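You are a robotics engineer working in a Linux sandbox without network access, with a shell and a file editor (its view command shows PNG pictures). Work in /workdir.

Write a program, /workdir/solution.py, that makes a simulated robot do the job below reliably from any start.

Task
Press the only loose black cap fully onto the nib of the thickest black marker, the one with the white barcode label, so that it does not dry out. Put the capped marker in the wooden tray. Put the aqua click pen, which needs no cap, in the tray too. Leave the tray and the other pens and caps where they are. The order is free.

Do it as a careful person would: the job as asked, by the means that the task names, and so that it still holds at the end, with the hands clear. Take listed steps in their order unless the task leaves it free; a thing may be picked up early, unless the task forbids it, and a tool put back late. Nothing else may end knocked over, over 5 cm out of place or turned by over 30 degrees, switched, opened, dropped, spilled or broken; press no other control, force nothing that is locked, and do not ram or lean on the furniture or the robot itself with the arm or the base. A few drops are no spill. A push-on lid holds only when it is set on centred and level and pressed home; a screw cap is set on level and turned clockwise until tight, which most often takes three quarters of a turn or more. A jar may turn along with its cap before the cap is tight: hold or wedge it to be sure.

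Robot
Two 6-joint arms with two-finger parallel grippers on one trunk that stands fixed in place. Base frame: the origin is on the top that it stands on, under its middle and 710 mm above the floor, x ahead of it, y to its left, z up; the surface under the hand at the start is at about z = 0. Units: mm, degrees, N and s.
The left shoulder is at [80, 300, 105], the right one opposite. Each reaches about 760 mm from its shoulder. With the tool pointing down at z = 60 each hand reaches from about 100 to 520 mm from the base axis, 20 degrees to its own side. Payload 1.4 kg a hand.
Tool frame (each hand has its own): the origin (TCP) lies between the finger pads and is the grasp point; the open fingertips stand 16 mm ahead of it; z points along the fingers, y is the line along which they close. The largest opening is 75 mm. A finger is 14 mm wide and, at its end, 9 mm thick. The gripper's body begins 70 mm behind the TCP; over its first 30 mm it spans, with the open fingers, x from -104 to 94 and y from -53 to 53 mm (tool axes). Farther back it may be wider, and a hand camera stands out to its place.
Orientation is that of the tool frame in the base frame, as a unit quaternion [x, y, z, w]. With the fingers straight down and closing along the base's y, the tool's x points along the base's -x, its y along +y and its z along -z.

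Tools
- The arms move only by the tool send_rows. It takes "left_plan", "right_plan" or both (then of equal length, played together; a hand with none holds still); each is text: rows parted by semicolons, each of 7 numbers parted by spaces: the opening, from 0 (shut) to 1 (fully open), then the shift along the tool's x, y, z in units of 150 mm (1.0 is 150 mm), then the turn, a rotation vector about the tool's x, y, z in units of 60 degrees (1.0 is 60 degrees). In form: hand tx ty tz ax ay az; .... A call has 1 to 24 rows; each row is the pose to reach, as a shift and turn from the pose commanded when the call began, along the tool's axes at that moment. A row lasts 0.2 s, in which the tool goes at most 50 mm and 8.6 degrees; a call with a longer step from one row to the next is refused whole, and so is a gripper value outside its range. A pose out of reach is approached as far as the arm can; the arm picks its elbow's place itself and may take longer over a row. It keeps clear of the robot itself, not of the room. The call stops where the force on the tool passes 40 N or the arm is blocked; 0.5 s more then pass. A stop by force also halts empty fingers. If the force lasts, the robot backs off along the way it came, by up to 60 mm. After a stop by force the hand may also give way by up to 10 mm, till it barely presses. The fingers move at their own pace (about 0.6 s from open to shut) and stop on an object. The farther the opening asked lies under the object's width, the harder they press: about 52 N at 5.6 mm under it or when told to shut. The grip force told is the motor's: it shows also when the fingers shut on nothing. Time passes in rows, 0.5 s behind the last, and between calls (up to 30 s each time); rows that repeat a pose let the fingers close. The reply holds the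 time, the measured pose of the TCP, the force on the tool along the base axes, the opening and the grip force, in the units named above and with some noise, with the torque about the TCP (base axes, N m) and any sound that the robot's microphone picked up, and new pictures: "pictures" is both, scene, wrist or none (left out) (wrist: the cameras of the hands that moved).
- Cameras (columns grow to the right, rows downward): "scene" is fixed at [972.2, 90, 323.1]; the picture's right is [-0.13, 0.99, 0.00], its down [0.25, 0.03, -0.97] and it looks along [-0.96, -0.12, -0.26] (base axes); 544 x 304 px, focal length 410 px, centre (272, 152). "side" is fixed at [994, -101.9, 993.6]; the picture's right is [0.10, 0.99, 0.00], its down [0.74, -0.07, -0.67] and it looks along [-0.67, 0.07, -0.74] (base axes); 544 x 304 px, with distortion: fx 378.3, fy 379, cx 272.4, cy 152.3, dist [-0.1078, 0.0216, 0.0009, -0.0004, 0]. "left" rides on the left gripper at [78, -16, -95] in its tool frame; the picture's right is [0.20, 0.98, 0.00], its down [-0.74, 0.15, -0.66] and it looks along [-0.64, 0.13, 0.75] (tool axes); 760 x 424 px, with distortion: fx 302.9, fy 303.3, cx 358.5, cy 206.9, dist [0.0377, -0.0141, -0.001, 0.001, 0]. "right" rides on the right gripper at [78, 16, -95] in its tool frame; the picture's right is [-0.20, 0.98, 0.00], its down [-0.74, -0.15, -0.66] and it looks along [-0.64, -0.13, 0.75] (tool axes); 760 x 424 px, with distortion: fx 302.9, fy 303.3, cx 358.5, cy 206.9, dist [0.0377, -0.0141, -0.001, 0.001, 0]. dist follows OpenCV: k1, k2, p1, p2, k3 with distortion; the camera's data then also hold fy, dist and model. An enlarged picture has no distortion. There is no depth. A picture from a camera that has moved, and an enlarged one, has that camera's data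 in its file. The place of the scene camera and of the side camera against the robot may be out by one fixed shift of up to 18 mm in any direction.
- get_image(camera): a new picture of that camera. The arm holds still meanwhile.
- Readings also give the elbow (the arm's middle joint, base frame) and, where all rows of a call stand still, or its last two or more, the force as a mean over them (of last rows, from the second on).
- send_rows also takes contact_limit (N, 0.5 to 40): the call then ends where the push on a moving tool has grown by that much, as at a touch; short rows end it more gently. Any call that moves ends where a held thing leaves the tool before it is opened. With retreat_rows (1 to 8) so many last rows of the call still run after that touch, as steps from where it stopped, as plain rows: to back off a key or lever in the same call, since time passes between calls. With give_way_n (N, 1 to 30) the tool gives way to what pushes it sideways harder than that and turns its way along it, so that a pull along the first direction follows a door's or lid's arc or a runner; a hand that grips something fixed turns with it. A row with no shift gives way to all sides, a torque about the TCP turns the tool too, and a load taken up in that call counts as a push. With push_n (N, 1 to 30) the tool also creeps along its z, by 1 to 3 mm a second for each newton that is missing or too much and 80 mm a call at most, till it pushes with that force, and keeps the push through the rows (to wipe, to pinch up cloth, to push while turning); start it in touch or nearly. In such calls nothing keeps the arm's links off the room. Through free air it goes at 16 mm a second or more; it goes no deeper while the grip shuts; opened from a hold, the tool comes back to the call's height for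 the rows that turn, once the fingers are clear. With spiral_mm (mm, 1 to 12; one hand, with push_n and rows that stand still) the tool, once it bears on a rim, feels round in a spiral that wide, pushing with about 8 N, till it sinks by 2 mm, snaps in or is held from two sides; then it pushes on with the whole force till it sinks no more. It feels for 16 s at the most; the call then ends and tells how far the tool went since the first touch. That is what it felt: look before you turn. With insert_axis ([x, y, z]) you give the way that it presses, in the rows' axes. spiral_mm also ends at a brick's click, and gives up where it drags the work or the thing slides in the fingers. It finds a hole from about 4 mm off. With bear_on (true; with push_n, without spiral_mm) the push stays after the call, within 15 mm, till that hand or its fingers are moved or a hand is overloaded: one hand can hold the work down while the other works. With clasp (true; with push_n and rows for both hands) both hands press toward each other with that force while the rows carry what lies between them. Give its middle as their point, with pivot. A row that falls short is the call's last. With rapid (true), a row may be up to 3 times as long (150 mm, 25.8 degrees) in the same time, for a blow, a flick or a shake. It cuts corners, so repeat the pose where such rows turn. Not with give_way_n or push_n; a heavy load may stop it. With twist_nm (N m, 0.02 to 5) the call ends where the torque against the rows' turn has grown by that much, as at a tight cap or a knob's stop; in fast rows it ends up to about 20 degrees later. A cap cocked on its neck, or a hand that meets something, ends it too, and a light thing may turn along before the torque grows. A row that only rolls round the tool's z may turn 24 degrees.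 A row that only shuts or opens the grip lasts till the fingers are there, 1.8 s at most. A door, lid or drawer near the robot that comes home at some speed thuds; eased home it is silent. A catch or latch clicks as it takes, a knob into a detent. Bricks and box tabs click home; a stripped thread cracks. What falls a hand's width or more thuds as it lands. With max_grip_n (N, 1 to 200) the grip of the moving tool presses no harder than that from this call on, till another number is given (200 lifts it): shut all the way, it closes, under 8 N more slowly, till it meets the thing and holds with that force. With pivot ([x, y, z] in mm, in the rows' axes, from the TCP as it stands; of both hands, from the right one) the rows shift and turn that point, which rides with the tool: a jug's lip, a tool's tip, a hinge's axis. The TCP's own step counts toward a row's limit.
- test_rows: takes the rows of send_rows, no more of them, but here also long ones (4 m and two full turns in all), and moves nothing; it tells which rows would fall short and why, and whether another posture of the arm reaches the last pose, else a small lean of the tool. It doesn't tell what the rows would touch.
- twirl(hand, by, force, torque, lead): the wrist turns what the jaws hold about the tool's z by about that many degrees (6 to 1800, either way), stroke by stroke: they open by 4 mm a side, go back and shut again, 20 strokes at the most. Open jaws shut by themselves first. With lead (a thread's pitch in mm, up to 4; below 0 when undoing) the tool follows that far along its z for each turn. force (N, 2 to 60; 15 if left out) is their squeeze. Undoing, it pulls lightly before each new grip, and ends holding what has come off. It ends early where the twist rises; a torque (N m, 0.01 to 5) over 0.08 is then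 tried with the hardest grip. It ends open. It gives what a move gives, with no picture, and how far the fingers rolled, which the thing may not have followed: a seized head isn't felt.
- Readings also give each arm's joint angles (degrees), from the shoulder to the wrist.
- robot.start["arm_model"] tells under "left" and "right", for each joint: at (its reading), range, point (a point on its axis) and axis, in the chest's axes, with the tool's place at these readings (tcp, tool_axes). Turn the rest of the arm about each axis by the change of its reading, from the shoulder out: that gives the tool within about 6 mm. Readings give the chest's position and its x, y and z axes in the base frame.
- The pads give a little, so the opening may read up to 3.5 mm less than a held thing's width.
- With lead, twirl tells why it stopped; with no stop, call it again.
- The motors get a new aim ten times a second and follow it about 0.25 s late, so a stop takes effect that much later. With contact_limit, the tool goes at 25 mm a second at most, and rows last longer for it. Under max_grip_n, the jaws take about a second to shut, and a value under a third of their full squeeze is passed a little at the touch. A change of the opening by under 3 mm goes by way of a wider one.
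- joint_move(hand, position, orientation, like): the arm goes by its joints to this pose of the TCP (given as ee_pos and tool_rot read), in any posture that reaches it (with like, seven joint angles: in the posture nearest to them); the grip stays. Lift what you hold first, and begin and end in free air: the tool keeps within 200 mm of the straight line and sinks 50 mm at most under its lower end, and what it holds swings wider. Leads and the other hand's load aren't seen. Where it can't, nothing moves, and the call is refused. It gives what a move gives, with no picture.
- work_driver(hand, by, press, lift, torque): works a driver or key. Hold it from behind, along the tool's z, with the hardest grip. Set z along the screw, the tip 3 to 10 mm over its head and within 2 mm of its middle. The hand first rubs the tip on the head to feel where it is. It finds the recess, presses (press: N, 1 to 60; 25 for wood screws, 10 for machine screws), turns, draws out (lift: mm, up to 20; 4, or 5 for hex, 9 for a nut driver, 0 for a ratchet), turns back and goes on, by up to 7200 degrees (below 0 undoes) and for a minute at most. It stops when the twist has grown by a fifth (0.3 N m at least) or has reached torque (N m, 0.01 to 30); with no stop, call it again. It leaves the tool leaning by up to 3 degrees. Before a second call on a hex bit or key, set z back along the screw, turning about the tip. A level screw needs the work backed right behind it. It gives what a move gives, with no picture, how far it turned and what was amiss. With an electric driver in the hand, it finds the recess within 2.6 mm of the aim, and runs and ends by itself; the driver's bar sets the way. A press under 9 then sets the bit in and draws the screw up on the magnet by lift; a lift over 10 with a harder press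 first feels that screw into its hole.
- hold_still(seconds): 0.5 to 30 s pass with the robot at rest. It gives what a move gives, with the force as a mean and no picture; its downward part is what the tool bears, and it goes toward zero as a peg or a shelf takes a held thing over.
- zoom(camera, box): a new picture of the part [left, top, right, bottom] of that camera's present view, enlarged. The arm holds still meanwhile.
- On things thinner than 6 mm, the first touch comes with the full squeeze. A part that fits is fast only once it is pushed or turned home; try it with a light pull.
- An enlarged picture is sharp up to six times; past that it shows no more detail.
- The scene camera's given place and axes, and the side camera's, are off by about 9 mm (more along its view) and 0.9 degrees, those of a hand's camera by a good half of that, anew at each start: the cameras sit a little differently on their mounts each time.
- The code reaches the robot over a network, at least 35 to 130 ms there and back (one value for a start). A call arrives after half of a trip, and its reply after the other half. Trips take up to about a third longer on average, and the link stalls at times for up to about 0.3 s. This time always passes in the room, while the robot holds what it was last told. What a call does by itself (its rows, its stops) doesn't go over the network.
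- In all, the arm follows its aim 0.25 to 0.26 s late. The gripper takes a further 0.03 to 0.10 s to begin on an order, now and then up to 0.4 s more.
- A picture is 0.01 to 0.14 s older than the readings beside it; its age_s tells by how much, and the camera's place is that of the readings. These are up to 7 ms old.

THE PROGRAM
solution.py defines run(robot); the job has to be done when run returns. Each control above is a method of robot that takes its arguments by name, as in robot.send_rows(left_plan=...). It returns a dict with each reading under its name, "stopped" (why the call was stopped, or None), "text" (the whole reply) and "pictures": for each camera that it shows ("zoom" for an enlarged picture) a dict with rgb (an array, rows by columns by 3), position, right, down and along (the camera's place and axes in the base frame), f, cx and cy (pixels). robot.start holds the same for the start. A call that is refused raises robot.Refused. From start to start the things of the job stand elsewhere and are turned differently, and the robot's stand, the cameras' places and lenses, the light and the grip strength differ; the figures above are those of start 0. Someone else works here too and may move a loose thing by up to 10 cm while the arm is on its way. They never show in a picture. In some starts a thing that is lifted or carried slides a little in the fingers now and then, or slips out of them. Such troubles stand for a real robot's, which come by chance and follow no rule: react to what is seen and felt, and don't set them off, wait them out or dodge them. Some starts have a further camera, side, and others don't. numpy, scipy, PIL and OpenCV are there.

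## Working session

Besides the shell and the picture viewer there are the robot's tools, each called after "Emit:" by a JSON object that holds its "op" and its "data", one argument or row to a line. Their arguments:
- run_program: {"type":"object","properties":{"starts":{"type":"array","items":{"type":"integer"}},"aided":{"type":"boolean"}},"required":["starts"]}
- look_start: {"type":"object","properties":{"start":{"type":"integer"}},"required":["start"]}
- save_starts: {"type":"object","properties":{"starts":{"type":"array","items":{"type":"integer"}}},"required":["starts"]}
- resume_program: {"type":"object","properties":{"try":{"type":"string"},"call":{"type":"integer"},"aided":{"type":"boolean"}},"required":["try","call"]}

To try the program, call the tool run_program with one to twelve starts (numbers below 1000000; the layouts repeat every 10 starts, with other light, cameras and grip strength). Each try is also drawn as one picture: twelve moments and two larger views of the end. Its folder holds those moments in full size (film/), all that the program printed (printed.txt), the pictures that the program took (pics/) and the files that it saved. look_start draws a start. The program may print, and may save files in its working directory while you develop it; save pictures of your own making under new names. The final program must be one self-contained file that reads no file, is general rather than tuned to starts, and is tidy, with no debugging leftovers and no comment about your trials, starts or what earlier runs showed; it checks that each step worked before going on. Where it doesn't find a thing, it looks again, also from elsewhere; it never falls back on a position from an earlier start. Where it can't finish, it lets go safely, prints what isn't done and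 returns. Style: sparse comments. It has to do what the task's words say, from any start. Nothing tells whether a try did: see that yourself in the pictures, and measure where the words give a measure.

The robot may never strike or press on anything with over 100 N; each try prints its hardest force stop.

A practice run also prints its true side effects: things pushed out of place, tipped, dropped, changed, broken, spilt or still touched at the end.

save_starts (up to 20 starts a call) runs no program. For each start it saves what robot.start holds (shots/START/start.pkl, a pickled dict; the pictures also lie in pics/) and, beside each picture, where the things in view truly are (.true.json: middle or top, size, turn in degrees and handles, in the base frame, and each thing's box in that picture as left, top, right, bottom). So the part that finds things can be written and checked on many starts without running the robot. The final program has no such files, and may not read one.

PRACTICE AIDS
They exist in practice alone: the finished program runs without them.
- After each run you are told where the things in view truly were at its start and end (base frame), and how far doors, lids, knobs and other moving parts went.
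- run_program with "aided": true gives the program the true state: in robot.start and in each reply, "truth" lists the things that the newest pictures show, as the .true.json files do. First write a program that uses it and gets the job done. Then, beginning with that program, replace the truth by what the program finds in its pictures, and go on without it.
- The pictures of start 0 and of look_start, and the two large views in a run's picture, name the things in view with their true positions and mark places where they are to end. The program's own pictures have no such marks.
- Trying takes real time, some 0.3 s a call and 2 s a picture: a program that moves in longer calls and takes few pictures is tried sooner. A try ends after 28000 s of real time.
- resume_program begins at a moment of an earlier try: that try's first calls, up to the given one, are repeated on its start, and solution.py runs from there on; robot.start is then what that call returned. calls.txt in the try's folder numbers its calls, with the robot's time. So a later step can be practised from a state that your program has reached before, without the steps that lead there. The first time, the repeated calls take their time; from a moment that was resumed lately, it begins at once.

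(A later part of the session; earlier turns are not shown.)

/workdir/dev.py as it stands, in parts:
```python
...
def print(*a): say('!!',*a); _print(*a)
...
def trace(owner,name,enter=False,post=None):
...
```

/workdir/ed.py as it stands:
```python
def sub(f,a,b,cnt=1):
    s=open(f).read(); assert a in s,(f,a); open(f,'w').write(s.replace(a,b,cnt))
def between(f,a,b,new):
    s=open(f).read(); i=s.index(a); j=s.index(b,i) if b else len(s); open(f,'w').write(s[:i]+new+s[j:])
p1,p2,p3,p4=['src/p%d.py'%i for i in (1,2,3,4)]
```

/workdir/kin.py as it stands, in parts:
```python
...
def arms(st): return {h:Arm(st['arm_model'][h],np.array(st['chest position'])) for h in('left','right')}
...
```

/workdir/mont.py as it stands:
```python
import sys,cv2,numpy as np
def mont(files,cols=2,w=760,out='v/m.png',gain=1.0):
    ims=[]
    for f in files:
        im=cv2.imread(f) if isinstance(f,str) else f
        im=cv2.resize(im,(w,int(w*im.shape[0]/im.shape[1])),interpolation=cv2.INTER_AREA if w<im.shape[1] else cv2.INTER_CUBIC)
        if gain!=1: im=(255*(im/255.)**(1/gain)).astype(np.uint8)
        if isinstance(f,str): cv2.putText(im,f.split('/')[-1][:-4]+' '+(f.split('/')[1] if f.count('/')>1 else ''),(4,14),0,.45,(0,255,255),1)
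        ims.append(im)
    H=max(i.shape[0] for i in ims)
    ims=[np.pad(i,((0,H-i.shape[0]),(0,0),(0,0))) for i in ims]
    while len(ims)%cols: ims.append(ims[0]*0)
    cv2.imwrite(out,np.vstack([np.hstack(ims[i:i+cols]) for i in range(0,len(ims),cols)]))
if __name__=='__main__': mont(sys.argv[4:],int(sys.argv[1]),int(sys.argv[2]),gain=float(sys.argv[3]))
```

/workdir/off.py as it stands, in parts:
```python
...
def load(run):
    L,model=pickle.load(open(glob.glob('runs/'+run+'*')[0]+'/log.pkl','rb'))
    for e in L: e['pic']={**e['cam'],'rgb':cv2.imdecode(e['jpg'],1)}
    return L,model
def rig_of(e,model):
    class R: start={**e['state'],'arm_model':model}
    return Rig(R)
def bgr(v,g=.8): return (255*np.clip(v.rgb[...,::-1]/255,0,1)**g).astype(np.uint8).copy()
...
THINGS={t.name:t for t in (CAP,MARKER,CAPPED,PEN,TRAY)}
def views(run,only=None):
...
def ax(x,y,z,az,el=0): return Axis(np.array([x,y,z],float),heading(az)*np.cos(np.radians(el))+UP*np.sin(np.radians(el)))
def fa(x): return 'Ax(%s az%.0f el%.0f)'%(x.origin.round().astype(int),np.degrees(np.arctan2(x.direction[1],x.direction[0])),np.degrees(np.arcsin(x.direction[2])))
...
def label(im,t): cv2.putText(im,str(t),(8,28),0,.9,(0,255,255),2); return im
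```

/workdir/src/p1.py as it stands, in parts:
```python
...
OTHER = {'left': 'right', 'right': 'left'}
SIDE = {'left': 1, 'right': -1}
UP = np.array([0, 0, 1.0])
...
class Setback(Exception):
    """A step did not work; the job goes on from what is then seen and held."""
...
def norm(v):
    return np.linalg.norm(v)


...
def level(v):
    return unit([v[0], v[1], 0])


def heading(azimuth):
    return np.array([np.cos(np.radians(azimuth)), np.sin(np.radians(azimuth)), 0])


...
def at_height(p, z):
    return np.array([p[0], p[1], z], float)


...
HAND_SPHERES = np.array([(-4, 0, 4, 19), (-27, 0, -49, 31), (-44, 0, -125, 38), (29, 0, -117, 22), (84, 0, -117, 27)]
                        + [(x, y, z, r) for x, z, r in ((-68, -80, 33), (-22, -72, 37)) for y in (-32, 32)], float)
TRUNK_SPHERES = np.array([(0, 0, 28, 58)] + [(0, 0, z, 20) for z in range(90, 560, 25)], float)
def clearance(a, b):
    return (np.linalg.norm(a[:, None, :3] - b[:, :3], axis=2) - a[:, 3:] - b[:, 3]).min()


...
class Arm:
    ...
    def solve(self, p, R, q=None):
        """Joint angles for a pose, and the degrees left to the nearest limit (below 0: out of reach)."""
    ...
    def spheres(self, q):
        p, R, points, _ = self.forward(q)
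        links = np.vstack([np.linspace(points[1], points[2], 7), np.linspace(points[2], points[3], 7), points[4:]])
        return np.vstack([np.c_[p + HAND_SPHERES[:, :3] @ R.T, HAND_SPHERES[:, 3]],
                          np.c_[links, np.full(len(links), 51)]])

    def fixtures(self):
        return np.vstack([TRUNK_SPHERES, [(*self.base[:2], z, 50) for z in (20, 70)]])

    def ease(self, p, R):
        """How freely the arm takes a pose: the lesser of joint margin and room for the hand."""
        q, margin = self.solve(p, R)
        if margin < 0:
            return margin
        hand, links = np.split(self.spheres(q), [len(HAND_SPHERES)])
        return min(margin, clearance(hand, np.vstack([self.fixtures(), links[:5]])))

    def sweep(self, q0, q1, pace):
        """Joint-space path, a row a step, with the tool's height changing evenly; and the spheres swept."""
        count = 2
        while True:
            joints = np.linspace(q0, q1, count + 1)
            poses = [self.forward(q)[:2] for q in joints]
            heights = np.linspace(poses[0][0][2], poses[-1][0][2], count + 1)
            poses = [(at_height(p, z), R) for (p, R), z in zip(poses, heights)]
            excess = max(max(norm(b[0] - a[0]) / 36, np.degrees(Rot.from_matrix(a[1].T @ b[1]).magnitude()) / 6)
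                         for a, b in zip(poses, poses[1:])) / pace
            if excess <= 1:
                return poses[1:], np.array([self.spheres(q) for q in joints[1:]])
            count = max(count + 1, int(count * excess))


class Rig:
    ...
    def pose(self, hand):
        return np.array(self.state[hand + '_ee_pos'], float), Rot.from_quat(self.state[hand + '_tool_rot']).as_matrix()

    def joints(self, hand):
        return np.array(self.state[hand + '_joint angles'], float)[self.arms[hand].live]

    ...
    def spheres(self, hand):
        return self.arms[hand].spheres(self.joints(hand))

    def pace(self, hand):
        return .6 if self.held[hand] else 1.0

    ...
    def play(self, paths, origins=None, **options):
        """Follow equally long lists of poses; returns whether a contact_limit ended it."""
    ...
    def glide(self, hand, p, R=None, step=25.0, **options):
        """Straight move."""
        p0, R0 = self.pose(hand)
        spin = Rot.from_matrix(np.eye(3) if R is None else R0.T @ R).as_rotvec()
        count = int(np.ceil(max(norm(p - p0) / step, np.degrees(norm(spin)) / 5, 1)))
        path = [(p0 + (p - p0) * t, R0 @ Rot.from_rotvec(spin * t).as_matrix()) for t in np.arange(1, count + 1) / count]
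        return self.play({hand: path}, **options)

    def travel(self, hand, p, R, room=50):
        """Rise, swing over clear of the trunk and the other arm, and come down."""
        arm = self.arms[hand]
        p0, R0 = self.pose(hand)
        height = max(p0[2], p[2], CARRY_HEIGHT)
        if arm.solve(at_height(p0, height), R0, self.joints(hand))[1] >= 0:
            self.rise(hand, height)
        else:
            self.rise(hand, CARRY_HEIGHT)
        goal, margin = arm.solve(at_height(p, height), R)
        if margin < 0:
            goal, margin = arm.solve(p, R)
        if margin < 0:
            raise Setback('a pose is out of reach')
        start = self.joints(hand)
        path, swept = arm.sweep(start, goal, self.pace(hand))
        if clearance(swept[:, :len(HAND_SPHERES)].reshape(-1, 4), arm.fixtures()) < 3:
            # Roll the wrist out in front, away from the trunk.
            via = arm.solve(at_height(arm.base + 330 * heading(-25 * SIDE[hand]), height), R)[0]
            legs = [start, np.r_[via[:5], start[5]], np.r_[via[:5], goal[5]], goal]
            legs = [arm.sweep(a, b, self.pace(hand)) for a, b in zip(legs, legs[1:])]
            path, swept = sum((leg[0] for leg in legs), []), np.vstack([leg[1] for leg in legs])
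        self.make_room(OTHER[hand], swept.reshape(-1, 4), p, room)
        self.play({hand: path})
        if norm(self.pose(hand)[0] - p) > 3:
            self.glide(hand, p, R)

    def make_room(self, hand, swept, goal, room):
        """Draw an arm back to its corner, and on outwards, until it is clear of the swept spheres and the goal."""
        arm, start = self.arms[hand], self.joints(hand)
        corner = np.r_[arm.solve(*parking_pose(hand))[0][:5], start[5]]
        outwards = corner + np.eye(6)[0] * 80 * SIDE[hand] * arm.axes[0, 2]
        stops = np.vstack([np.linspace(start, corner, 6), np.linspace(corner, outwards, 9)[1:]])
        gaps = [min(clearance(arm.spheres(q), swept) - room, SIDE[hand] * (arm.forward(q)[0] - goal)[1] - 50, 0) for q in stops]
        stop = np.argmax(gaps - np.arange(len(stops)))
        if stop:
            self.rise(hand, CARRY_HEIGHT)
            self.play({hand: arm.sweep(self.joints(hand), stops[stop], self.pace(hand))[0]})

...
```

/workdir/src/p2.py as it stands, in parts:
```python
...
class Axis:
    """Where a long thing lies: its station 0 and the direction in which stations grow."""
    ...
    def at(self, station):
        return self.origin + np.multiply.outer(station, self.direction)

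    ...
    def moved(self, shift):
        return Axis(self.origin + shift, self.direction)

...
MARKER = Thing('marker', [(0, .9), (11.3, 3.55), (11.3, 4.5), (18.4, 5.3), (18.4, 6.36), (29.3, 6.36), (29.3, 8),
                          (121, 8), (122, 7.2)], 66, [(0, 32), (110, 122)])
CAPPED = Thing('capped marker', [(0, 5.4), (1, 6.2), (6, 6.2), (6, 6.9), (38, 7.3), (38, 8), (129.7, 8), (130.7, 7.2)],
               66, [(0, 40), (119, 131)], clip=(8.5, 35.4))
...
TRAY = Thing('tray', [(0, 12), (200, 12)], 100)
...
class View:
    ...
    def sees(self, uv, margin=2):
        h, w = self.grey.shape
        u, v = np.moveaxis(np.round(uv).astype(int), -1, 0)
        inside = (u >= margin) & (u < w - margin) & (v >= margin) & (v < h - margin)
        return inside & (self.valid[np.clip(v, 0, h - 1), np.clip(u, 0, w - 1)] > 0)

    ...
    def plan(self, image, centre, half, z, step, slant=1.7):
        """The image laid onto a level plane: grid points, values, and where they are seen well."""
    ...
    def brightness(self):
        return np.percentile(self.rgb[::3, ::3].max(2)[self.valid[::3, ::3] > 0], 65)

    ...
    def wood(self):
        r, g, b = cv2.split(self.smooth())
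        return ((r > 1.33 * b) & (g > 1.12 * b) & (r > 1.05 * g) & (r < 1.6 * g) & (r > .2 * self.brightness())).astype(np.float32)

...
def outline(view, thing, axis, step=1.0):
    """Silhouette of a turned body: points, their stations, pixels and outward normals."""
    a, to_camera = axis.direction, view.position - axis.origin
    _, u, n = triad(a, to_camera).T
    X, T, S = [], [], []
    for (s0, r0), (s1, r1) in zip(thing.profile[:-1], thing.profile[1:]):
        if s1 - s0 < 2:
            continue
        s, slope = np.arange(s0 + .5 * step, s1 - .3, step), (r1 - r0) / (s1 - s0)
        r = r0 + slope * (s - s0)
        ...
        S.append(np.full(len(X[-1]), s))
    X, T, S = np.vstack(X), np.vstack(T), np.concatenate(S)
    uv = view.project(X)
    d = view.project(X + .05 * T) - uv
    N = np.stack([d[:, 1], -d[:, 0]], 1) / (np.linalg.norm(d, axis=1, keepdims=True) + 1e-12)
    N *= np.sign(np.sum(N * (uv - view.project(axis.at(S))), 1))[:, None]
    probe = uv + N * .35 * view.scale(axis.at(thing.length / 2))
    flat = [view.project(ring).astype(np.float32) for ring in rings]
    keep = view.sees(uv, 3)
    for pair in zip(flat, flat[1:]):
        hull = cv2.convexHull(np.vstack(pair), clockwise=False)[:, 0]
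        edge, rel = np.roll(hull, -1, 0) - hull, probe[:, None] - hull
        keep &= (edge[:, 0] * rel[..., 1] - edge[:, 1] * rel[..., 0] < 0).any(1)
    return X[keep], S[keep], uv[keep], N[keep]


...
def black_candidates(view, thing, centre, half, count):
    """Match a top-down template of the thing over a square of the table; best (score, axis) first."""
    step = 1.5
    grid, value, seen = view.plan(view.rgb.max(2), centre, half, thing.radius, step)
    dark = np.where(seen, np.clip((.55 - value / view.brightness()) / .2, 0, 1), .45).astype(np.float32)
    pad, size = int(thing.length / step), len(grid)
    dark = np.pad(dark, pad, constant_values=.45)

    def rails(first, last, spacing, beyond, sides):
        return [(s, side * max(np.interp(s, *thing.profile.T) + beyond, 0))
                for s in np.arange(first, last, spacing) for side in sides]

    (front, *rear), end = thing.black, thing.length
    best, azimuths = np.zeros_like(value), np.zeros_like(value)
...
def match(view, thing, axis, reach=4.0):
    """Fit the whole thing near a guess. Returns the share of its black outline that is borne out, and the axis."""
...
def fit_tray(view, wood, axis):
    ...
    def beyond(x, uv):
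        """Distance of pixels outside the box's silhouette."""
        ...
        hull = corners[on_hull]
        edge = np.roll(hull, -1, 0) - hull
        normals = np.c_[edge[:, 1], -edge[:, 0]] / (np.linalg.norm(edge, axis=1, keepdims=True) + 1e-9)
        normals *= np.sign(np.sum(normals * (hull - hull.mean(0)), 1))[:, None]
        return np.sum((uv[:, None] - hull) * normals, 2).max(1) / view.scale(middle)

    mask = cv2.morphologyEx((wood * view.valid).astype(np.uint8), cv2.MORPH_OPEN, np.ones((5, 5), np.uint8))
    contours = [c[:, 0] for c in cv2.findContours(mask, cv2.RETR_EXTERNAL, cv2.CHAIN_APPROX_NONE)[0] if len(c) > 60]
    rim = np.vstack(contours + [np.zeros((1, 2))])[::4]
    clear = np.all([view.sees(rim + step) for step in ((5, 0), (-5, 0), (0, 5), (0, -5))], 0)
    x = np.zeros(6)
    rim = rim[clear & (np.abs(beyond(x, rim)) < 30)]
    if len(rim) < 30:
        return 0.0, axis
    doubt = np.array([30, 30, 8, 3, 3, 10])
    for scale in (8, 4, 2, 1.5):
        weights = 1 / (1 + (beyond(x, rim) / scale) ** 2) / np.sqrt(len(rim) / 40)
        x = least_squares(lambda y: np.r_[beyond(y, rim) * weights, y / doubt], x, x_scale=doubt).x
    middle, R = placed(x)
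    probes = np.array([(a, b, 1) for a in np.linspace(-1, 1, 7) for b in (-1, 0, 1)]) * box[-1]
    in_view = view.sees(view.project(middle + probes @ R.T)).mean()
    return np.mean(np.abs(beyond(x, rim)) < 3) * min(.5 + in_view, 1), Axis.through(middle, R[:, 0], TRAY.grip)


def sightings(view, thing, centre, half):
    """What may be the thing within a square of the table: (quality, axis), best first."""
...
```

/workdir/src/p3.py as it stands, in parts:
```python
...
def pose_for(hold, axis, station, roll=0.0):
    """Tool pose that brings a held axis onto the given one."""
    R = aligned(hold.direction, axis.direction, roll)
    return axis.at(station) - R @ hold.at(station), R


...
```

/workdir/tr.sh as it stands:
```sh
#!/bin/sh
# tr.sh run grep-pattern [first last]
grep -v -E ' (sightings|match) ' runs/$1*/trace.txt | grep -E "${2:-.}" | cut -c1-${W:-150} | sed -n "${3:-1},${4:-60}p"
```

View /workdir/v/m.png

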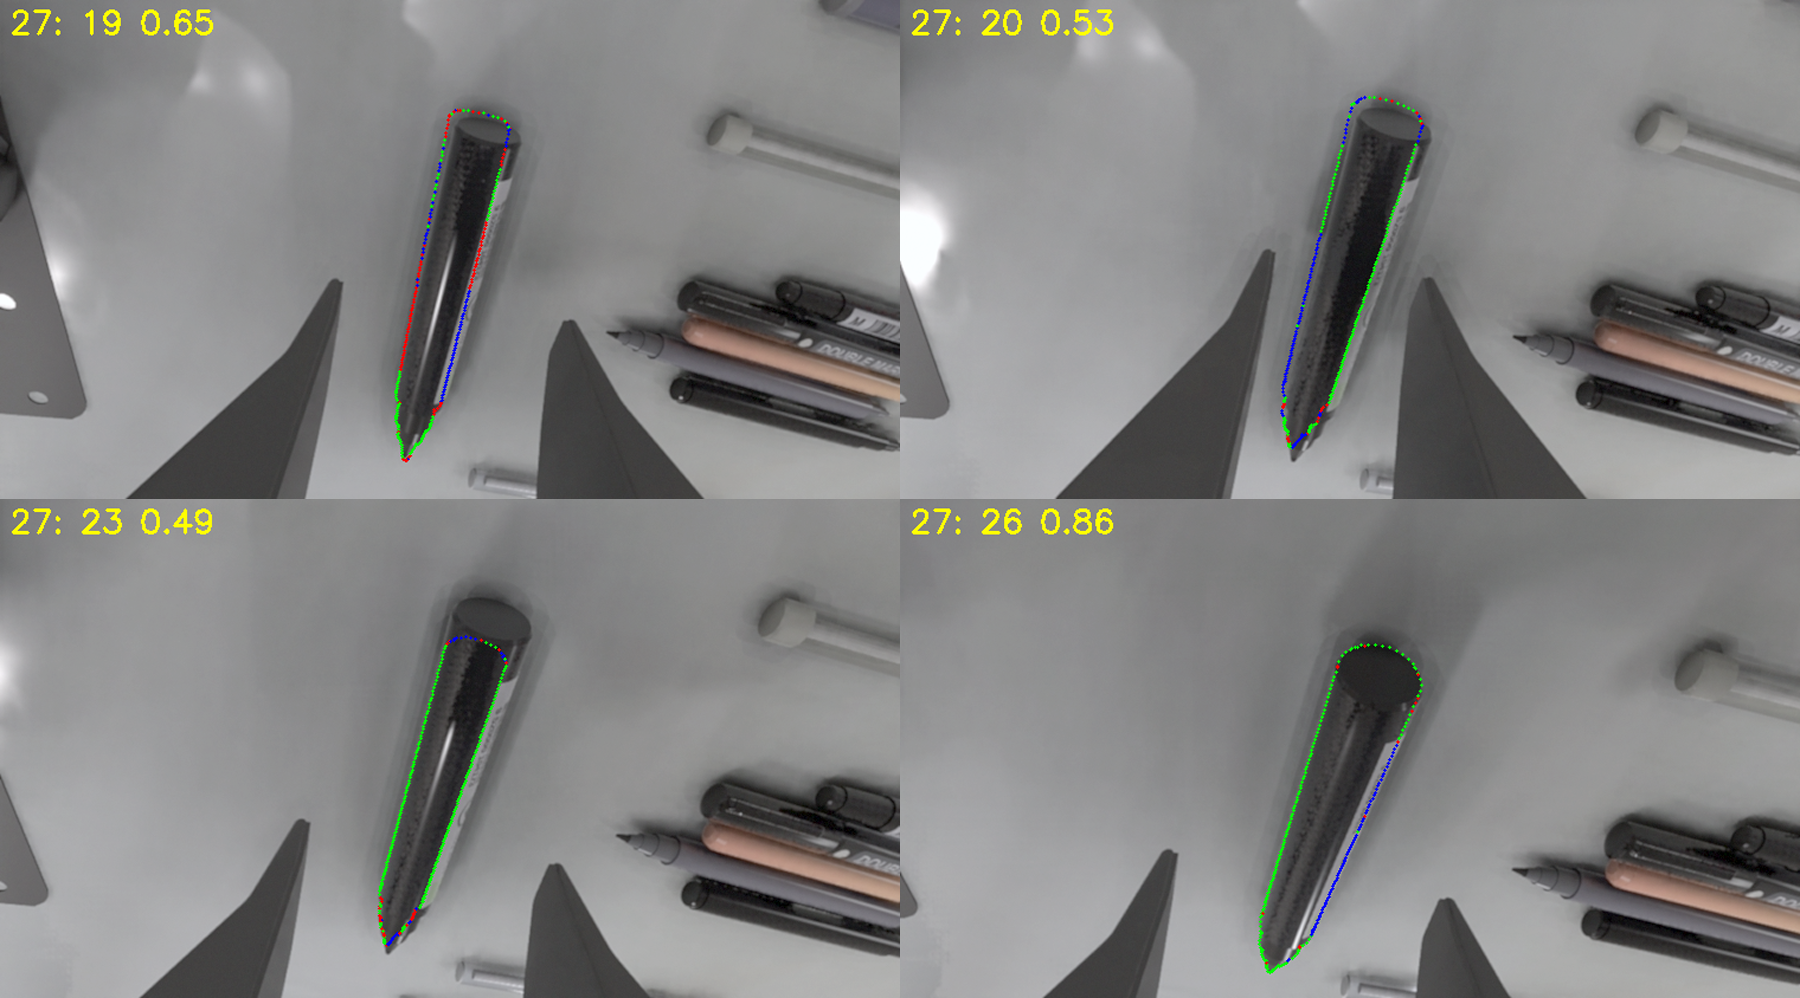

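```bash
cd /workdir && cat > bench2.py <<'EOF'
from off import *
import off,sys
from multiprocessing import Pool
def cases(run):
    tr=open(glob.glob('runs/'+run+'*')[0]+'/trace.txt').read().split('\n')
    out=[]; thing=None; last=None
    for l in tr:
        m=re.search(r'> (?:find|pick) (capped marker|marker|cap|aqua pen|tray)',l)
        if m: thing=m.group(1)
        m=re.search(r'p(\d+) +(examine (?:capped marker|marker)|look_down) (?:Ax\(\[ *(-?\d+) +(-?\d+) +(-?\d+)\] az(-?\d+)|None)',l)
        if m and thing in('marker','capped marker'):
            k=int(m.group(1))
            if m.group(3): cur=ax(*map(int,m.groups()[2:]))
            else: cur=None
            if m.group(2)=='look_down' and last is not None: out.append((k,thing,last,16))
            elif cur is not None: out.append((k,thing,cur.moved(np.array([2,-2,4.])),8))
            if cur is not None: last=cur
    return out
def work(run):
    C=cases(run)[:14]; V=views(run,only=[c[0] for c in C]); res=[]
    for k,t,g,reach in C:
        q,a=match(V[k-1],THINGS[t],g,reach); res.append((run,k,t,q,a.at(66),np.degrees(np.arcsin(a.direction[2]))))
    return res
if __name__=='__main__':
    runs=[r.split('/')[1] for r in sorted(glob.glob('runs/012*')+glob.glob('runs/015*'))]
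    R=sum(Pool(8).map(work,runs),[])
    pickle.dump(R,open(sys.argv[1],'wb'))
EOF
nproc; export OMP_NUM_THREADS=1; time python bench2.py /tmp/old.pkl
python - <<'EOF'
from ed import *
sub(p2,'''    """Silhouette of a turned body: points, their stations, pixels and outward normals."""''','''    """Silhouette of the black parts of a turned body: points, their stations, pixels and outward normals."""''')
sub(p2,"    keep = view.sees(uv, 3)\n","    keep = view.sees(uv, 3) & np.any([(S >= first) & (S <= last) for first, last in thing.black], 0)\n")
EOF
python bench2.py /tmp/new.pkl; cat > cmp.py <<'EOF'
import pickle,sys,numpy as np
np.set_printoptions(precision=1,suppress=True)
A,B=[pickle.load(open(f,'rb')) for f in sys.argv[1:3]]
print(len(A),np.percentile([a[3] for a in A],[5,10,25,50,75]).tolist(),np.percentile([a[3] for a in B],[5,10,25,50,75]).tolist())
for a,b in zip(A,B):
    if abs(a[3]-b[3])>.06 or b[3]<.7 or np.linalg.norm(a[4]-b[4])>3: print(a[0][-7:],a[1],a[2][:6],'%.2f %.2f'%(a[3],b[3]),a[4],b[4],'%.0f %.0f'%(a[5],b[5]))
EOF
python cmp.py /tmp/old.pkl /tmp/new.pkl
```

```text
2
131 [0.549226854570366, 0.6625766871165644, 0.7682926829268293, 0.8629032258064516, 0.9003816793893129] [0.7113538901368184, 0.7560975609756098, 0.8367003367003367, 0.8795180722891566, 0.9147286821705426]
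start11 12 marker 0.78 0.80 [176.4 239.5   6.4] [177.5 238.    3.7] -3 -2
start11 13 marker 0.78 0.91 [178.6 237.4   6.9] [178.7 234.6   6.1] 2 3
start11 14 marker 0.63 0.88 [179.6 234.8   4.2] [180.4 232.9   5.8] -0 3
start12 13 marker 0.81 0.92 [183.  194.9   5.9] [183.1 193.3   5.3] 3 4
start12 14 marker 0.67 0.85 [183.7 194.5   5.6] [183.8 192.2   5.6] 2 4
start12 18 marker 0.69 0.68 [182.1 193.9   6.8] [182.  193.2   6.8] 3 3
start12 25 marker 0.79 0.94 [181.3 193.2   5.9] [181.3 191.5   5.4] 3 4
start12 26 marker 0.80 0.71 [182.4 189.7   4.5] [182.2 192.2   6. ] 3 3
start13 14 marker 0.86 0.87 [124.8 168.3  10.2] [124.7 170.8  11.9] -1 -2
start13 30 marker 0.85 0.85 [124.2 168.1  10.5] [124.  170.7  12.2] -1 -2
start14 15 marker 0.56 0.85 [183.8 133.5   4.3] [184.3 135.4   7.1] 0 2
start17 13 marker 0.70 0.93 [179.7 187.3   8. ] [179.9 183.1   6.7] -0 1
start17 14 marker 0.57 0.90 [180.3 181.6   5.2] [180.9 183.    7.5] -0 1
start18 14 marker 0.77 0.94 [177.8 164.8  13.4] [177.9 162.5  13.1] -4 -3
start19 14 marker 0.18 0.00 [187.9 162.3 -16.2] [184.6 163.8   9. ] -3 0
start19 20 marker 0.76 0.89 [189.1 266.2  10.1] [189.  263.4   9.5] -1 -0
start20 35 capped 0.96 0.90 [181.5  -6.5  12.9] [181.8  -6.3  11.9] -2 -1
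start21 10 marker 0.76 0.86 [184.  239.    8.9] [184.  237.    8.3] 4 4
start21 35 capped 0.70 0.86 [299.  -55.5   8.1] [297.9 -55.4  10.2] -2 -0
start22 9 marker 0.80 0.87 [183.6 195.5   5.4] [183.8 193.6   4.8] 4 4
start22 10 marker 0.69 0.87 [183.7 192.8   4.1] [183.7 191.6   5.1] 2 4
start24 11 marker 0.79 0.94 [184.7 136.3   6.1] [184.7 135.    5.8] 2 2
start24 37 capped 0.86 0.88 [ 180.  -110.4   12.8] [ 176.3 -113.6   12.3] -5 1
start24 38 capped 0.90 0.73 [ 178.5 -109.1   11.6] [ 180.3 -107.6   10.4] -3 -4
start24 127 capped 0.76 0.77 [ 296.2 -303.3   39.8] [ 297.9 -306.5   52.9] -10 -0
start24 128 capped 0.66 0.63 [ 298.  -309.5   32. ] [ 294.2 -302.4   33.6] -10 -1
start24 129 capped 0.67 0.61 [ 298.4 -310.    31.5] [ 302.8 -319.9   45.7] -6 1
start26 11 marker 0.57 0.91 [184.1 181.9   3.1] [184.9 183.4   6.5] -0 2
start26 60 capped 0.78 0.77 [192.1 -61.3  11.6] [191.3 -58.4  10.9] 2 -1
start26 61 capped 0.76 0.83 [189.  -57.2  11.3] [189.3 -59.2  12.7] -0 -0
start26 62 capped 0.65 0.84 [189.8 -59.   12. ] [188.9 -59.2  12.2] 0 0
start27 10 marker 0.08 0.13 [194.2 177.    7.9] [197.2 177.   12.2] 1 -2
start27 19 marker 0.65 0.84 [204.3 273.    1. ] [204.4 277.3   9.2] -6 -0
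start27 20 marker 0.53 0.82 [204.9 274.2   2.1] [205.8 275.6   8.7] 1 0
start27 22 marker 0.81 0.92 [200.4 271.8   8.7] [200.5 268.4   7.4] -2 -1
start27 23 marker 0.49 0.90 [206.2 249.8 -14.5] [203.5 271.4   7.6] -3 -0
start27 29 marker 0.67 0.89 [204.3 272.    1.6] [204.6 274.2   7.9] -4 1
start27 30 marker 0.53 0.64 [205.2 272.8   1. ] [206.9 277.3   8.8] 0 -1
start27 32 marker 0.79 0.92 [200.2 270.6   8.3] [200.2 268.2   7.5] -2 -1
start27 33 marker 0.68 0.83 [204.4 275.1   2.4] [204.7 277.    8.5] -5 0
start28 11 marker 0.40 0.87 [180.9 158.4  13.9] [178.2 163.   12.1] 3 -2
start28 15 marker 0.49 0.95 [178.7 158.3  10.8] [179.8 165.   13.9] -2 -2
start28 54 capped 0.69 0.71 [222.6 -19.7   9.6] [223.1 -21.4  13.6] -3 -5
start29 11 marker 0.88 0.81 [183.4 166.7  12. ] [183.6 169.9  13.3] -1 -2
real	1m31.248s
user	2m29.915s
sys	0m27.240s
```

```bash
cd /workdir && cat > t11.py <<'EOF'
from off import *
ims=[]
ks=[22,26,27,28,32,38,39,40,51]
V=views('015_start26',only=ks)
for k in ks:
    v=V[k-1]; im=bgr(v,.55); ims.append(label(im[:,130:630].copy(),'26: %d'%(k)))
mont(ims,3,500)
EOF
python t11.py
```

```text
(no output)
```

View /workdir/v/m.png

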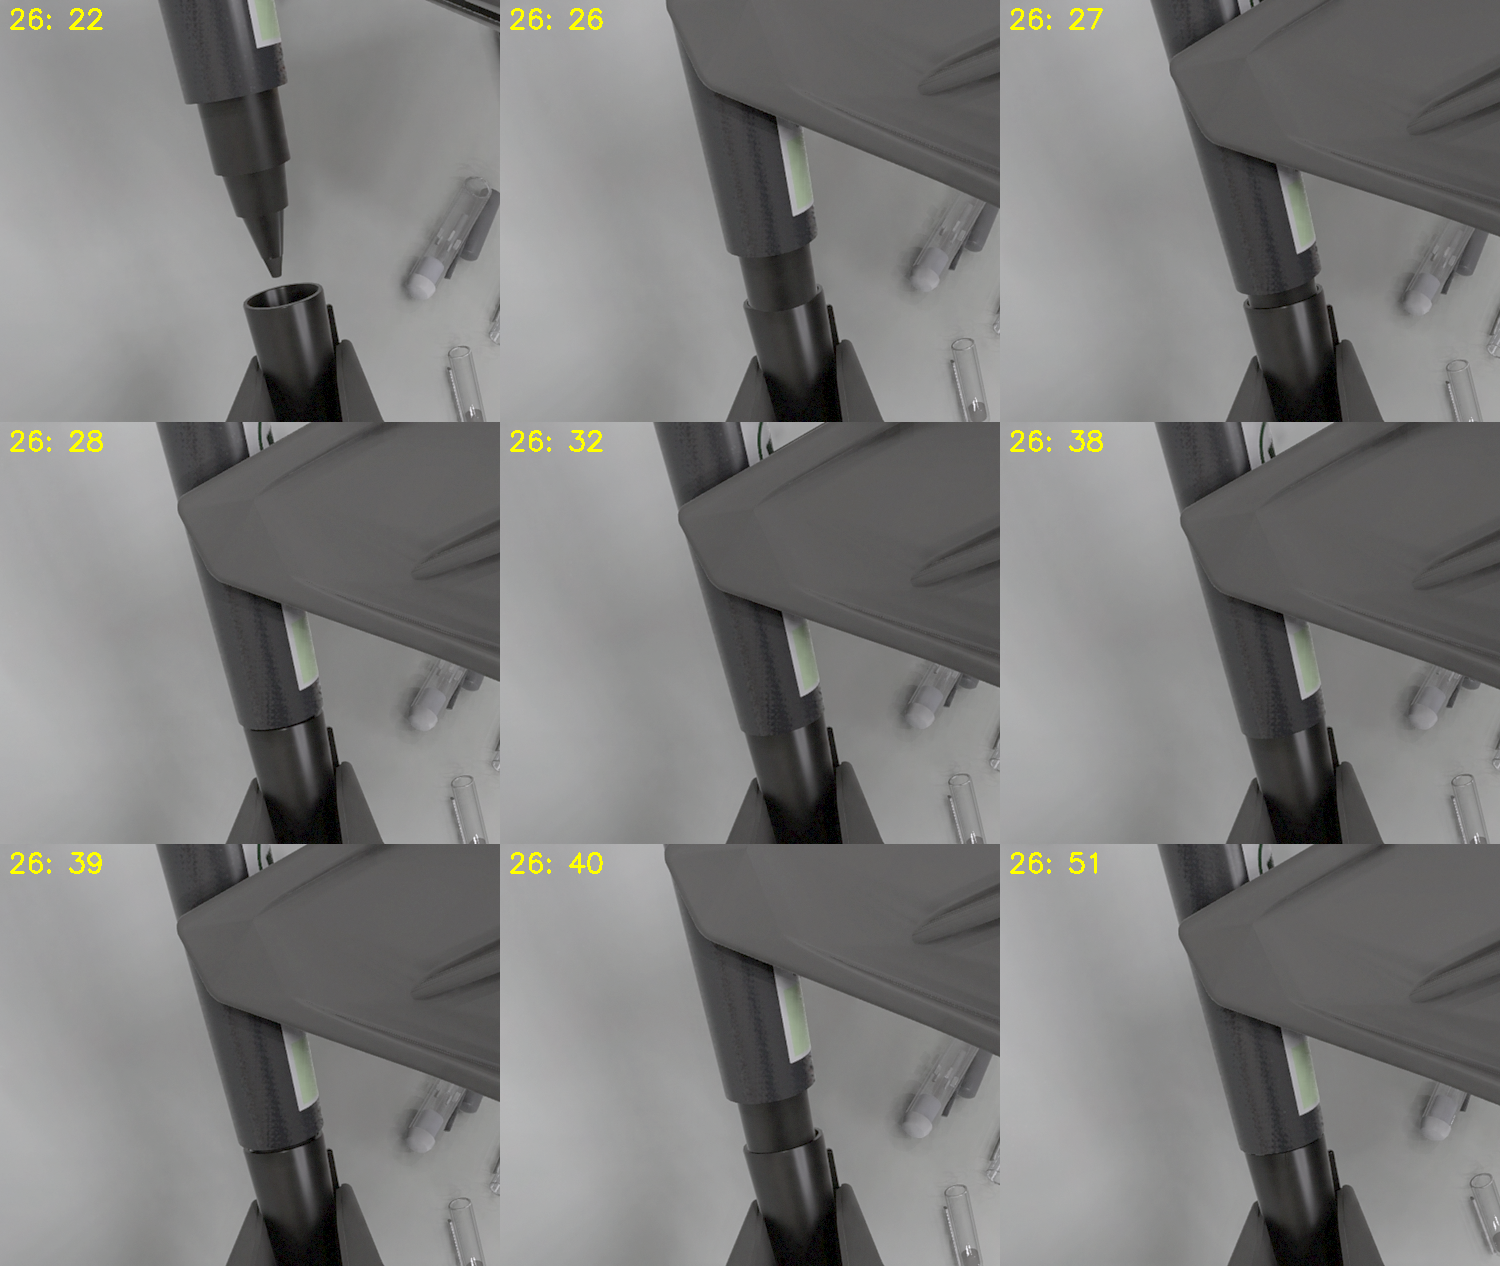

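```bash
cd /workdir && W=260 ./tr.sh 015_start22 '.' 20 34; sed -n 50,64p runs/015_start22/calls.txt | cut -c1-200; grep -c snap runs/015*/trace.txt runs/012*/trace.txt | tr '\n' ' '
```

```text
   87 c49  p14    touch_down 0.7 z=18.7 F=[-0.8, 0.7, -0.2]
   88 c50  p14    grip right 0 gap 15.8 f 51
   89 c51  p14   pick  -> True
   89 c51  p14   capping_line 0 -> Ax([200 -30  72] az160 el0)
   89 c52  p14   TEXT ["left hand out of reach, approached as far as the arm can: row 7 (row 7: the arm would meet the robot's body; short by 4.0 mm and 3.0 degrees)"]
   91 c53  p14   TEXT ["left hand out of reach, approached as far as the arm can: row 1 (row 1: the arm would meet the robot's body; short by 4.0 mm and 3.0 degrees)"]
   92 c54  p14    TEXT ["left hand out of reach, approached as far as the arm can: row 1 (row 1: the arm would meet the robot's body; short by 7.0 mm and 5.0 degrees)"]
  108 c59  p15   see_cap True Ax([23  0  8] az-178 el-9)
  109 c61  p15    TEXT ["left hand out of reach, approached as far as the arm can: row 1 (row 1: the arm would meet the robot's body; short by 11.0 mm and 4.0 degrees)"]
  110 c62  p16   see_cap True Ax([23  0  8] az179 el-10)
  110 c62  p16   see_nib False depth -127.6 off [-15.7  94.2  92.2] ang 50.6
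  110 c63  p16    TEXT ["left hand out of reach, approached as far as the arm can: row 1 (row 1: the arm would meet the robot's body; short by 7.0 mm and 5.0 degrees)"]
  111 c63  p16  !! Setback: cap and nib are not seen well
  111 c63  p16  > recover cap and nib are not seen well
  111 c63  p16  > put_cap_on 1
50 87.6 s send_rows
51 89.1 s send_rows
52 91.2 s send_rows
53 92.1 s send_rows
54 92.9 s send_rows
55 93.8 s send_rows
56 99.3 s send_rows
57 104.7 s send_rows
58 108.0 s send_rows
59 108.1 s zoom
60 109.2 s send_rows
61 110.1 s send_rows
62 110.2 s zoom
63 111.4 s send_rows
64 113.7 s send_rows
runs/015_start20/trace.txt:1 runs/015_start21/trace.txt:1 runs/015_start22/trace.txt:1 runs/015_start23/trace.txt:0 runs/015_start24/trace.txt:1 runs/015_start25/trace.txt:1 runs/015_start26/trace.txt:1 runs/015_start27/trace.txt:1 runs/015_start28/trace.txt:1 runs/015_start29/trace.txt:1 runs/012_start10/trace.txt:1 runs/012_start11/trace.txt:0 runs/012_start12/trace.txt:1 runs/012_start13/trace.txt:0 runs/012_start14/trace.txt:1 runs/012_start16/trace.txt:1 runs/012_start17/trace.txt:0 runs/012_start18/trace.txt:1 runs/012_start19/trace.txt:0 
```

```bash
cd /workdir && cat > t12.py <<'EOF'
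from off import *
L,model=load('015_start22')
for k in (14,15,16):
    rig=rig_of(L[k-1],model); a=rig.arms['left']; q=rig.joints('left'); p,R=rig.pose('left')
    print(k,q,p,R.T.round(2).tolist())
    S=a.spheres(q); F=np.vstack([a.fixtures(),S[len(HAND_SPHERES):][:5]])
    D=np.linalg.norm(S[:len(HAND_SPHERES),None,:3]-F[:,:3],axis=2)-S[:len(HAND_SPHERES),3:]-F[:,3]
    for i in np.argsort(D.min(1))[:3]: print('  hand sphere',i,S[i],'to',F[D[i].argmin()],D[i].min().round(1))
    D=np.linalg.norm(S[len(HAND_SPHERES):,None,:3]-TRUNK_SPHERES[:,:3],axis=2)-S[len(HAND_SPHERES):,3:]-TRUNK_SPHERES[:,3]
    i=D.min(1).argmin(); print('  link',i,S[len(HAND_SPHERES)+i],D.min())
rig=rig_of(L[13],model); a=rig.arms['left']
hold=Axis(*L[14]['held']['left'][1:])
line=ax(200,-30,72,160); p,R=pose_for(hold,line,6,45); aside=p+80*level(np.cross(line.direction,UP))+30*line.direction
print(p,aside,a.ease(aside,R),a.ease(p,R),a.solve(aside,R))
goal=a.solve(aside,R)[0]
path,sw=a.sweep(rig.joints('left'),goal,.6)
for (pp,RR),S in zip(path,sw): print(pp,clearance(S[:len(HAND_SPHERES)],a.fixtures()).round(1),clearance(S[len(HAND_SPHERES):],TRUNK_SPHERES).round(1))
EOF
python t12.py
```

```text
14 [ 41.6 -26.4 135.9  61.7  81.3 -46.1] [184.4 197.7  71.5] [[-0.03, 0.98, -0.22], [1.0, 0.03, 0.01], [0.01, -0.21, -0.98]]
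  hand sphere 7 [152. 191. 146.  37.] to [ 75.1 286.7 104.9  51. ] 41.5
  hand sphere 4 [180.6 305.  167.5  27. ] to [ 60.4 299.7 144.3  51. ] 44.5
  hand sphere 3 [182.  251.3 179.3  22. ] to [ 75.1 286.7 104.9  51. ] 62.0
  link 15 [183.8 183.  208.5  51. ] 188.4885311739203
15 [ 40.9 -27.9 137.   56.8  74.7 -26.5] [170.5 171.1  72.8] [[-0.35, 0.87, -0.33], [0.94, 0.33, -0.12], [0.0, -0.35, -0.94]]
  hand sphere 4 [140.4 286.2 154.3  27. ] to [ 75.2 286.9 104.9  51. ] 3.8
  hand sphere 3 [159.8 238.1 172.6  22. ] to [ 75.2 286.9 104.9  51. ] 45.8
  hand sphere 7 [148.  166.9 151.3  37. ] to [ 75.2 286.9 104.9  51. ] 59.8
  link 15 [185.4 179.1 209.9  51. ] 186.87202927069382
16 [ 41.1 -27.9 137.   56.5  74.7 -26. ] [170.6 169.8  73. ] [[-0.36, 0.87, -0.34], [0.93, 0.33, -0.12], [0.0, -0.36, -0.93]]
  hand sphere 4 [139.9 285.  154.1  27. ] to [ 75.2 286.9 104.9  51. ] 3.3
  hand sphere 3 [159.5 237.  172.5  22. ] to [ 75.2 286.9 104.9  51. ] 46.0
  hand sphere 7 [148.1 165.8 151.5  37. ] to [ 75.2 286.9 104.9  51. ] 60.8
  link 15 [185.4 178.3 210.1  51. ] 186.30930470192362
[138.3  -1.3  77.9] [137.5  84.1  77.9] 24.258409002535586 31.991572174991205 (array([ 39.5, -31.3, 150.7,  28.9,  54.4,  34.9]), np.float64(24.258409002535586))
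[182.1 193.7  71.4] 69.8 188.2
[179.8 189.3  71.7] 61.7 187.9
[177.6 184.8  72. ] 53.8 187.6
[175.4 180.3  72.3] 46.3 187.3
[173.2 175.6  72.5] 39.2 186.9
[171.  170.8  72.8] 32.7 186.5
[168.9 166.   73.1] 26.8 186.1
[166.8 161.2  73.3] 21.5 185.7
[164.7 156.3  73.6] 17.2 185.4
[162.6 151.4  73.9] 13.8 185.0
[160.6 146.5  74.1] 11.4 184.7
[158.7 141.6  74.4] 10.1 184.4
[156.8 136.7  74.7] 10.0 184.1
[154.9 131.9  74.9] 10.9 183.8
[153.1 127.1  75.2] 12.8 183.5
[151.3 122.3  75.5] 15.5 183.2
[149.6 117.6  75.7] 19.1 183.0
[147.9 113.1  76. ] 23.2 182.7
[146.2 108.6  76.3] 27.9 182.5
[144.7 104.2  76.5] 33.0 182.2
[143.1  99.9  76.8] 38.3 182.0
[141.7  95.7  77.1] 43.9 181.7
[140.2  91.7  77.3] 49.5 181.5
[138.8  87.9  77.6] 55.3 181.1
[137.5  84.1  77.9] 61.1 180.8
```

```bash
cd /workdir && cat > e2.py <<'EOF'
from ed import *
between(p1,"    def ease(self, p, R):","    def sweep(",'''    def room(self, spheres):
        """Clearance of the hand from the trunk and from its own upper arm."""
        hand, links = np.split(spheres, [len(HAND_SPHERES)])
        return clearance(hand, np.vstack([self.fixtures(), links[:5]]))

    def ease(self, p, R):
        """How freely the arm takes a pose: the lesser of joint margin and room for the hand."""
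        q, margin = self.solve(p, R)
        return margin if margin < 0 else min(margin, self.room(self.spheres(q)))

''')
between(p1,"        start = self.joints(hand)\n        path, swept = arm.sweep","    def make_room(",'''        start = self.joints(hand)
        routes = [[start, goal]]
        for azimuth in (-25, 0):
            # Roll the wrist out in front, away from the trunk.
            via = arm.solve(at_height(arm.base + 330 * heading(azimuth * SIDE[hand]), height), R)[0]
            routes.append([start, np.r_[via[:5], start[5]], np.r_[via[:5], goal[5]], goal])
        tried = []
        for route in routes:
            legs = [arm.sweep(a, b, self.pace(hand)) for a, b in zip(route, route[1:])]
            swept = np.vstack([leg[1] for leg in legs])
            tried.append((min(map(arm.room, swept)), sum((leg[0] for leg in legs), []), swept))
            if tried[-1][0] > min(10, arm.room(swept[0]), arm.room(swept[-1])) - 1:
                break
        _, path, swept = max(tried, key=lambda route: route[0])
        self.make_room(OTHER[hand], swept.reshape(-1, 4), p, room)
        self.play({hand: path})
        if norm(self.pose(hand)[0] - p) > 3:
            self.glide(hand, p, R)
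        if norm(self.pose(hand)[0] - p) > 25:
            raise Setback(f'the {hand} arm fell short')

''')
sub(p2,'''    rim = np.vstack(contours + [np.zeros((1, 2))])[::4]
    clear = np.all([view.sees(rim + step) for step in ((5, 0), (-5, 0), (0, 5), (0, -5))], 0)
    x = np.zeros(6)
    rim = rim[clear & (np.abs(beyond(x, rim)) < 30)]
    if len(rim) < 30:
        return 0.0, axis
''','''    x = np.zeros(6)
    rim = np.vstack(contours + [np.zeros((1, 2))])[::4].astype(np.float32)
    rim = rim[beyond(x, rim) < 30]
    if len(rim) > 30:
        # Things in the tray cut bays into the region; only its convex outline counts.
        hull = cv2.convexHull(rim)
        outer = np.array([cv2.pointPolygonTest(hull, point, True) < 5 for point in rim.tolist()])
        rim = rim[outer & np.all([view.sees(rim + step) for step in ((5, 0), (-5, 0), (0, 5), (0, -5))], 0)]
    if len(rim) < 30:
        return 0.0, axis
''')
EOF
python e2.py; cat > t13.py <<'EOF'
from off import *
for run,ks,c in (('015_start24',[42,43,44,45,50,51,55,59],[252,-292,12.]),('015_start28',[69,70,71,72,73,75,76],[426,-165,12.])):
    V=views(run,only=ks); c=np.array(c)
    for k in ks:
        v=V[k-1]
        s=sightings(v,TRAY,c,120)
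        B=v.brightness(); w=v.wood()>0
        print(k,[(round(float(q),2),a.at(100).round().tolist()) for q,a in s],'B %.0f wood %s'%(B,np.percentile(v.rgb.max(2)[w&(v.valid>0)],[5,25,50])/B*100),
          ['%.2f'%q for q,a in black_candidates(v,CAPPED,c,75,2)],[('%.2f'%q,fa(a)) for q,a in sightings(v,CAPPED,c,75)[:1]])
EOF
python t13.py
```

```text
42 [(1.0, [250.0, -293.0, 7.0])] B 115 wood [36.4 55.9 72. ] ['0.27', '0.26'] []
43 [(1.0, [248.0, -295.0, 8.0])] B 105 wood [30.6 58.3 75. ] ['0.43', '0.42'] [('0.27', 'Ax([ 280 -229    8] az-120 el0)')]
44 [(1.0, [249.0, -294.0, 8.0])] B 122 wood [30.3 55.  74.9] ['0.36', '0.32'] [('0.23', 'Ax([ 299 -264    8] az-130 el0)')]
45 [(1.0, [247.0, -295.0, 7.0])] B 126 wood [30.8 55.5 75.5] ['0.50', '0.42'] [('0.99', 'Ax([ 304 -342    7] az112 el1)')]
50 [(0.88, [249.0, -294.0, 11.0])] B 116 wood [33.6 57.9 72.2] ['0.20', '0.19'] []
51 [(0.88, [252.0, -295.0, 12.0])] B 114 wood [26.5 53.8 74.3] ['0.24', '0.22'] []
55 [(0.88, [251.0, -292.0, 12.0])] B 107 wood [25.5 53.6 74.5] ['0.24', '0.23'] []
59 [(0.93, [252.0, -295.0, 12.0])] B 111 wood [26.3 54.4 76.3] ['0.25', '0.23'] []
69 [(1.0, [433.0, -164.0, 10.0])] B 135 wood [34.5 53.8 69. ] ['0.48', '0.40'] [('0.91', 'Ax([ 351 -152    8] az23 el2)')]
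70 [(1.0, [431.0, -167.0, 9.0])] B 120 wood [34.2 55.  69.4] ['0.51', '0.42'] [('0.81', 'Ax([ 350 -153   11] az22 el0)')]
71 [(1.0, [434.0, -166.0, 10.0])] B 134 wood [36.2 53.9 68.4] ['0.42', '0.36'] [('0.92', 'Ax([ 354 -153    5] az22 el2)')]
72 [(1.0, [433.0, -165.0, 9.0])] B 142 wood [35.9 55.  70.2] ['0.52', '0.40'] [('0.83', 'Ax([ 354 -152   10] az22 el-1)')]
73 [(1.0, [431.0, -166.0, 9.0])] B 118 wood [34.  54.3 69. ] ['0.53', '0.41'] [('0.78', 'Ax([ 350 -153    9] az23 el1)')]
75 [(1.0, [432.0, -163.0, 10.0])] B 130 wood [35.8 54.2 69.2] ['0.52', '0.40'] [('0.91', 'Ax([ 350 -152   13] az23 el-0)')]
76 [(1.0, [431.0, -166.0, 9.0])] B 125 wood [35.3 55.1 70.7] ['0.48', '0.41'] [('0.84', 'Ax([ 362 -154   -5] az23 el1)')]
```

```bash
cd /workdir && python - <<'EOF'
from ed import *
sub(p2,'''    grid, value, seen = view.plan(view.rgb.max(2), centre, half, thing.radius, step)
    dark = np.where(seen, np.clip((.55 - value / view.brightness()) / .2, 0, 1), .45).astype(np.float32)
''','''    light = np.maximum(view.rgb.max(2) / view.brightness(), .7 * view.wood())
    grid, value, seen = view.plan(light.astype(np.float32), centre, half, thing.radius, step)
    dark = np.where(seen, np.clip((.55 - value) / .2, 0, 1), .45).astype(np.float32)
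''')
EOF
python t13.py; cat > t14.py <<'EOF'
from off import *
V=views('015_start23',only=[14,17,18])
for k,c in ((14,(130,169)),(17,(130,169)),(18,(126,225))):
    v=V[k-1]; c=np.array([*c,8.])
    print(k,v.position,[('%.2f'%q,fa(a)) for q,a in black_candidates(v,MARKER,c,135,4)],[('%.2f'%q,fa(a)) for q,a in sightings(v,MARKER,c,135)[:1]], match(v,MARKER,ax(c[0]-8,c[1]-61,8,88),12)[0])
EOF
python t14.py
```

```text
42 [(1.0, [250.0, -293.0, 7.0])] B 115 wood [36.4 55.9 72. ] ['0.61', '0.28'] [('0.81', 'Ax([ 306 -338    5] az112 el1)')]
43 [(1.0, [248.0, -295.0, 8.0])] B 105 wood [30.6 58.3 75. ] ['0.49', '0.25'] [('0.75', 'Ax([ 305 -340    8] az112 el3)')]
44 [(1.0, [249.0, -294.0, 8.0])] B 122 wood [30.3 55.  74.9] ['0.71', '0.28'] [('0.69', 'Ax([ 307 -340    7] az113 el1)')]
45 [(1.0, [247.0, -295.0, 7.0])] B 126 wood [30.8 55.5 75.5] ['0.58', '0.25'] [('0.56', 'Ax([ 255 -221   11] az-65 el-1)')]
50 [(0.88, [249.0, -294.0, 11.0])] B 116 wood [33.6 57.9 72.2] ['0.20', '0.19'] []
51 [(0.88, [252.0, -295.0, 12.0])] B 114 wood [26.5 53.8 74.3] ['0.21', '0.21'] []
55 [(0.88, [251.0, -292.0, 12.0])] B 107 wood [25.5 53.6 74.5] ['0.22', '0.21'] []
59 [(0.93, [252.0, -295.0, 12.0])] B 111 wood [26.3 54.4 76.3] ['0.21', '0.20'] []
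69 [(1.0, [433.0, -164.0, 10.0])] B 135 wood [34.5 53.8 69. ] ['0.57', '0.25'] [('0.91', 'Ax([ 351 -152    9] az23 el1)')]
70 [(1.0, [431.0, -167.0, 9.0])] B 120 wood [34.2 55.  69.4] ['0.46', '0.25'] [('0.81', 'Ax([ 350 -153   11] az22 el0)')]
71 [(1.0, [434.0, -166.0, 10.0])] B 134 wood [36.2 53.9 68.4] ['0.42', '0.25'] [('0.92', 'Ax([ 354 -153    5] az22 el2)')]
72 [(1.0, [433.0, -165.0, 9.0])] B 142 wood [35.9 55.  70.2] ['0.41', '0.28'] [('0.74', 'Ax([ 466 -108   20] az-159 el0)')]
73 [(1.0, [431.0, -166.0, 9.0])] B 118 wood [34.  54.3 69. ] ['0.48', '0.25'] [('0.78', 'Ax([ 350 -153    9] az23 el1)')]
75 [(1.0, [432.0, -163.0, 10.0])] B 130 wood [35.8 54.2 69.2] ['0.44', '0.29'] [('0.88', 'Ax([ 351 -152   13] az23 el-1)')]
76 [(1.0, [431.0, -166.0, 9.0])] B 125 wood [35.3 55.1 70.7] ['0.45', '0.24'] [('0.74', 'Ax([ 482 -103   -1] az-157 el1)')]
14 [ 156.1 -161.8  219.1] [('0.55', 'Ax([232 103   8] az140 el0)'), ('0.49', 'Ax([247 184   8] az-170 el0)'), ('0.34', 'Ax([264 143   8] az170 el0)'), ('0.33', 'Ax([131 202   8] az-50 el0)')] [('0.45', 'Ax([232 103   8] az140 el0)')] 0.29508196721311475
17 [ 97.4  -3.7 185.9] [('0.63', 'Ax([110 193   8] az-50 el0)'), ('0.56', 'Ax([222 145   8] az160 el0)'), ('0.48', 'Ax([216  93   8] az150 el0)'), ('0.46', 'Ax([120 144   8] az85 el0)')] [('0.68', 'Ax([117 129  23] az86 el-1)')] 0.25547445255474455
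18 [ 93.5  14.9 150.2] [('0.52', 'Ax([196 141   8] az135 el0)'), ('0.41', 'Ax([228 154   8] az155 el0)'), ('0.39', 'Ax([109 252   8] az-55 el0)'), ('0.38', 'Ax([109 222   8] az-65 el0)')] [('0.41', 'Ax([109 222   8] az-65 el0)')] 0.3023255813953488
```

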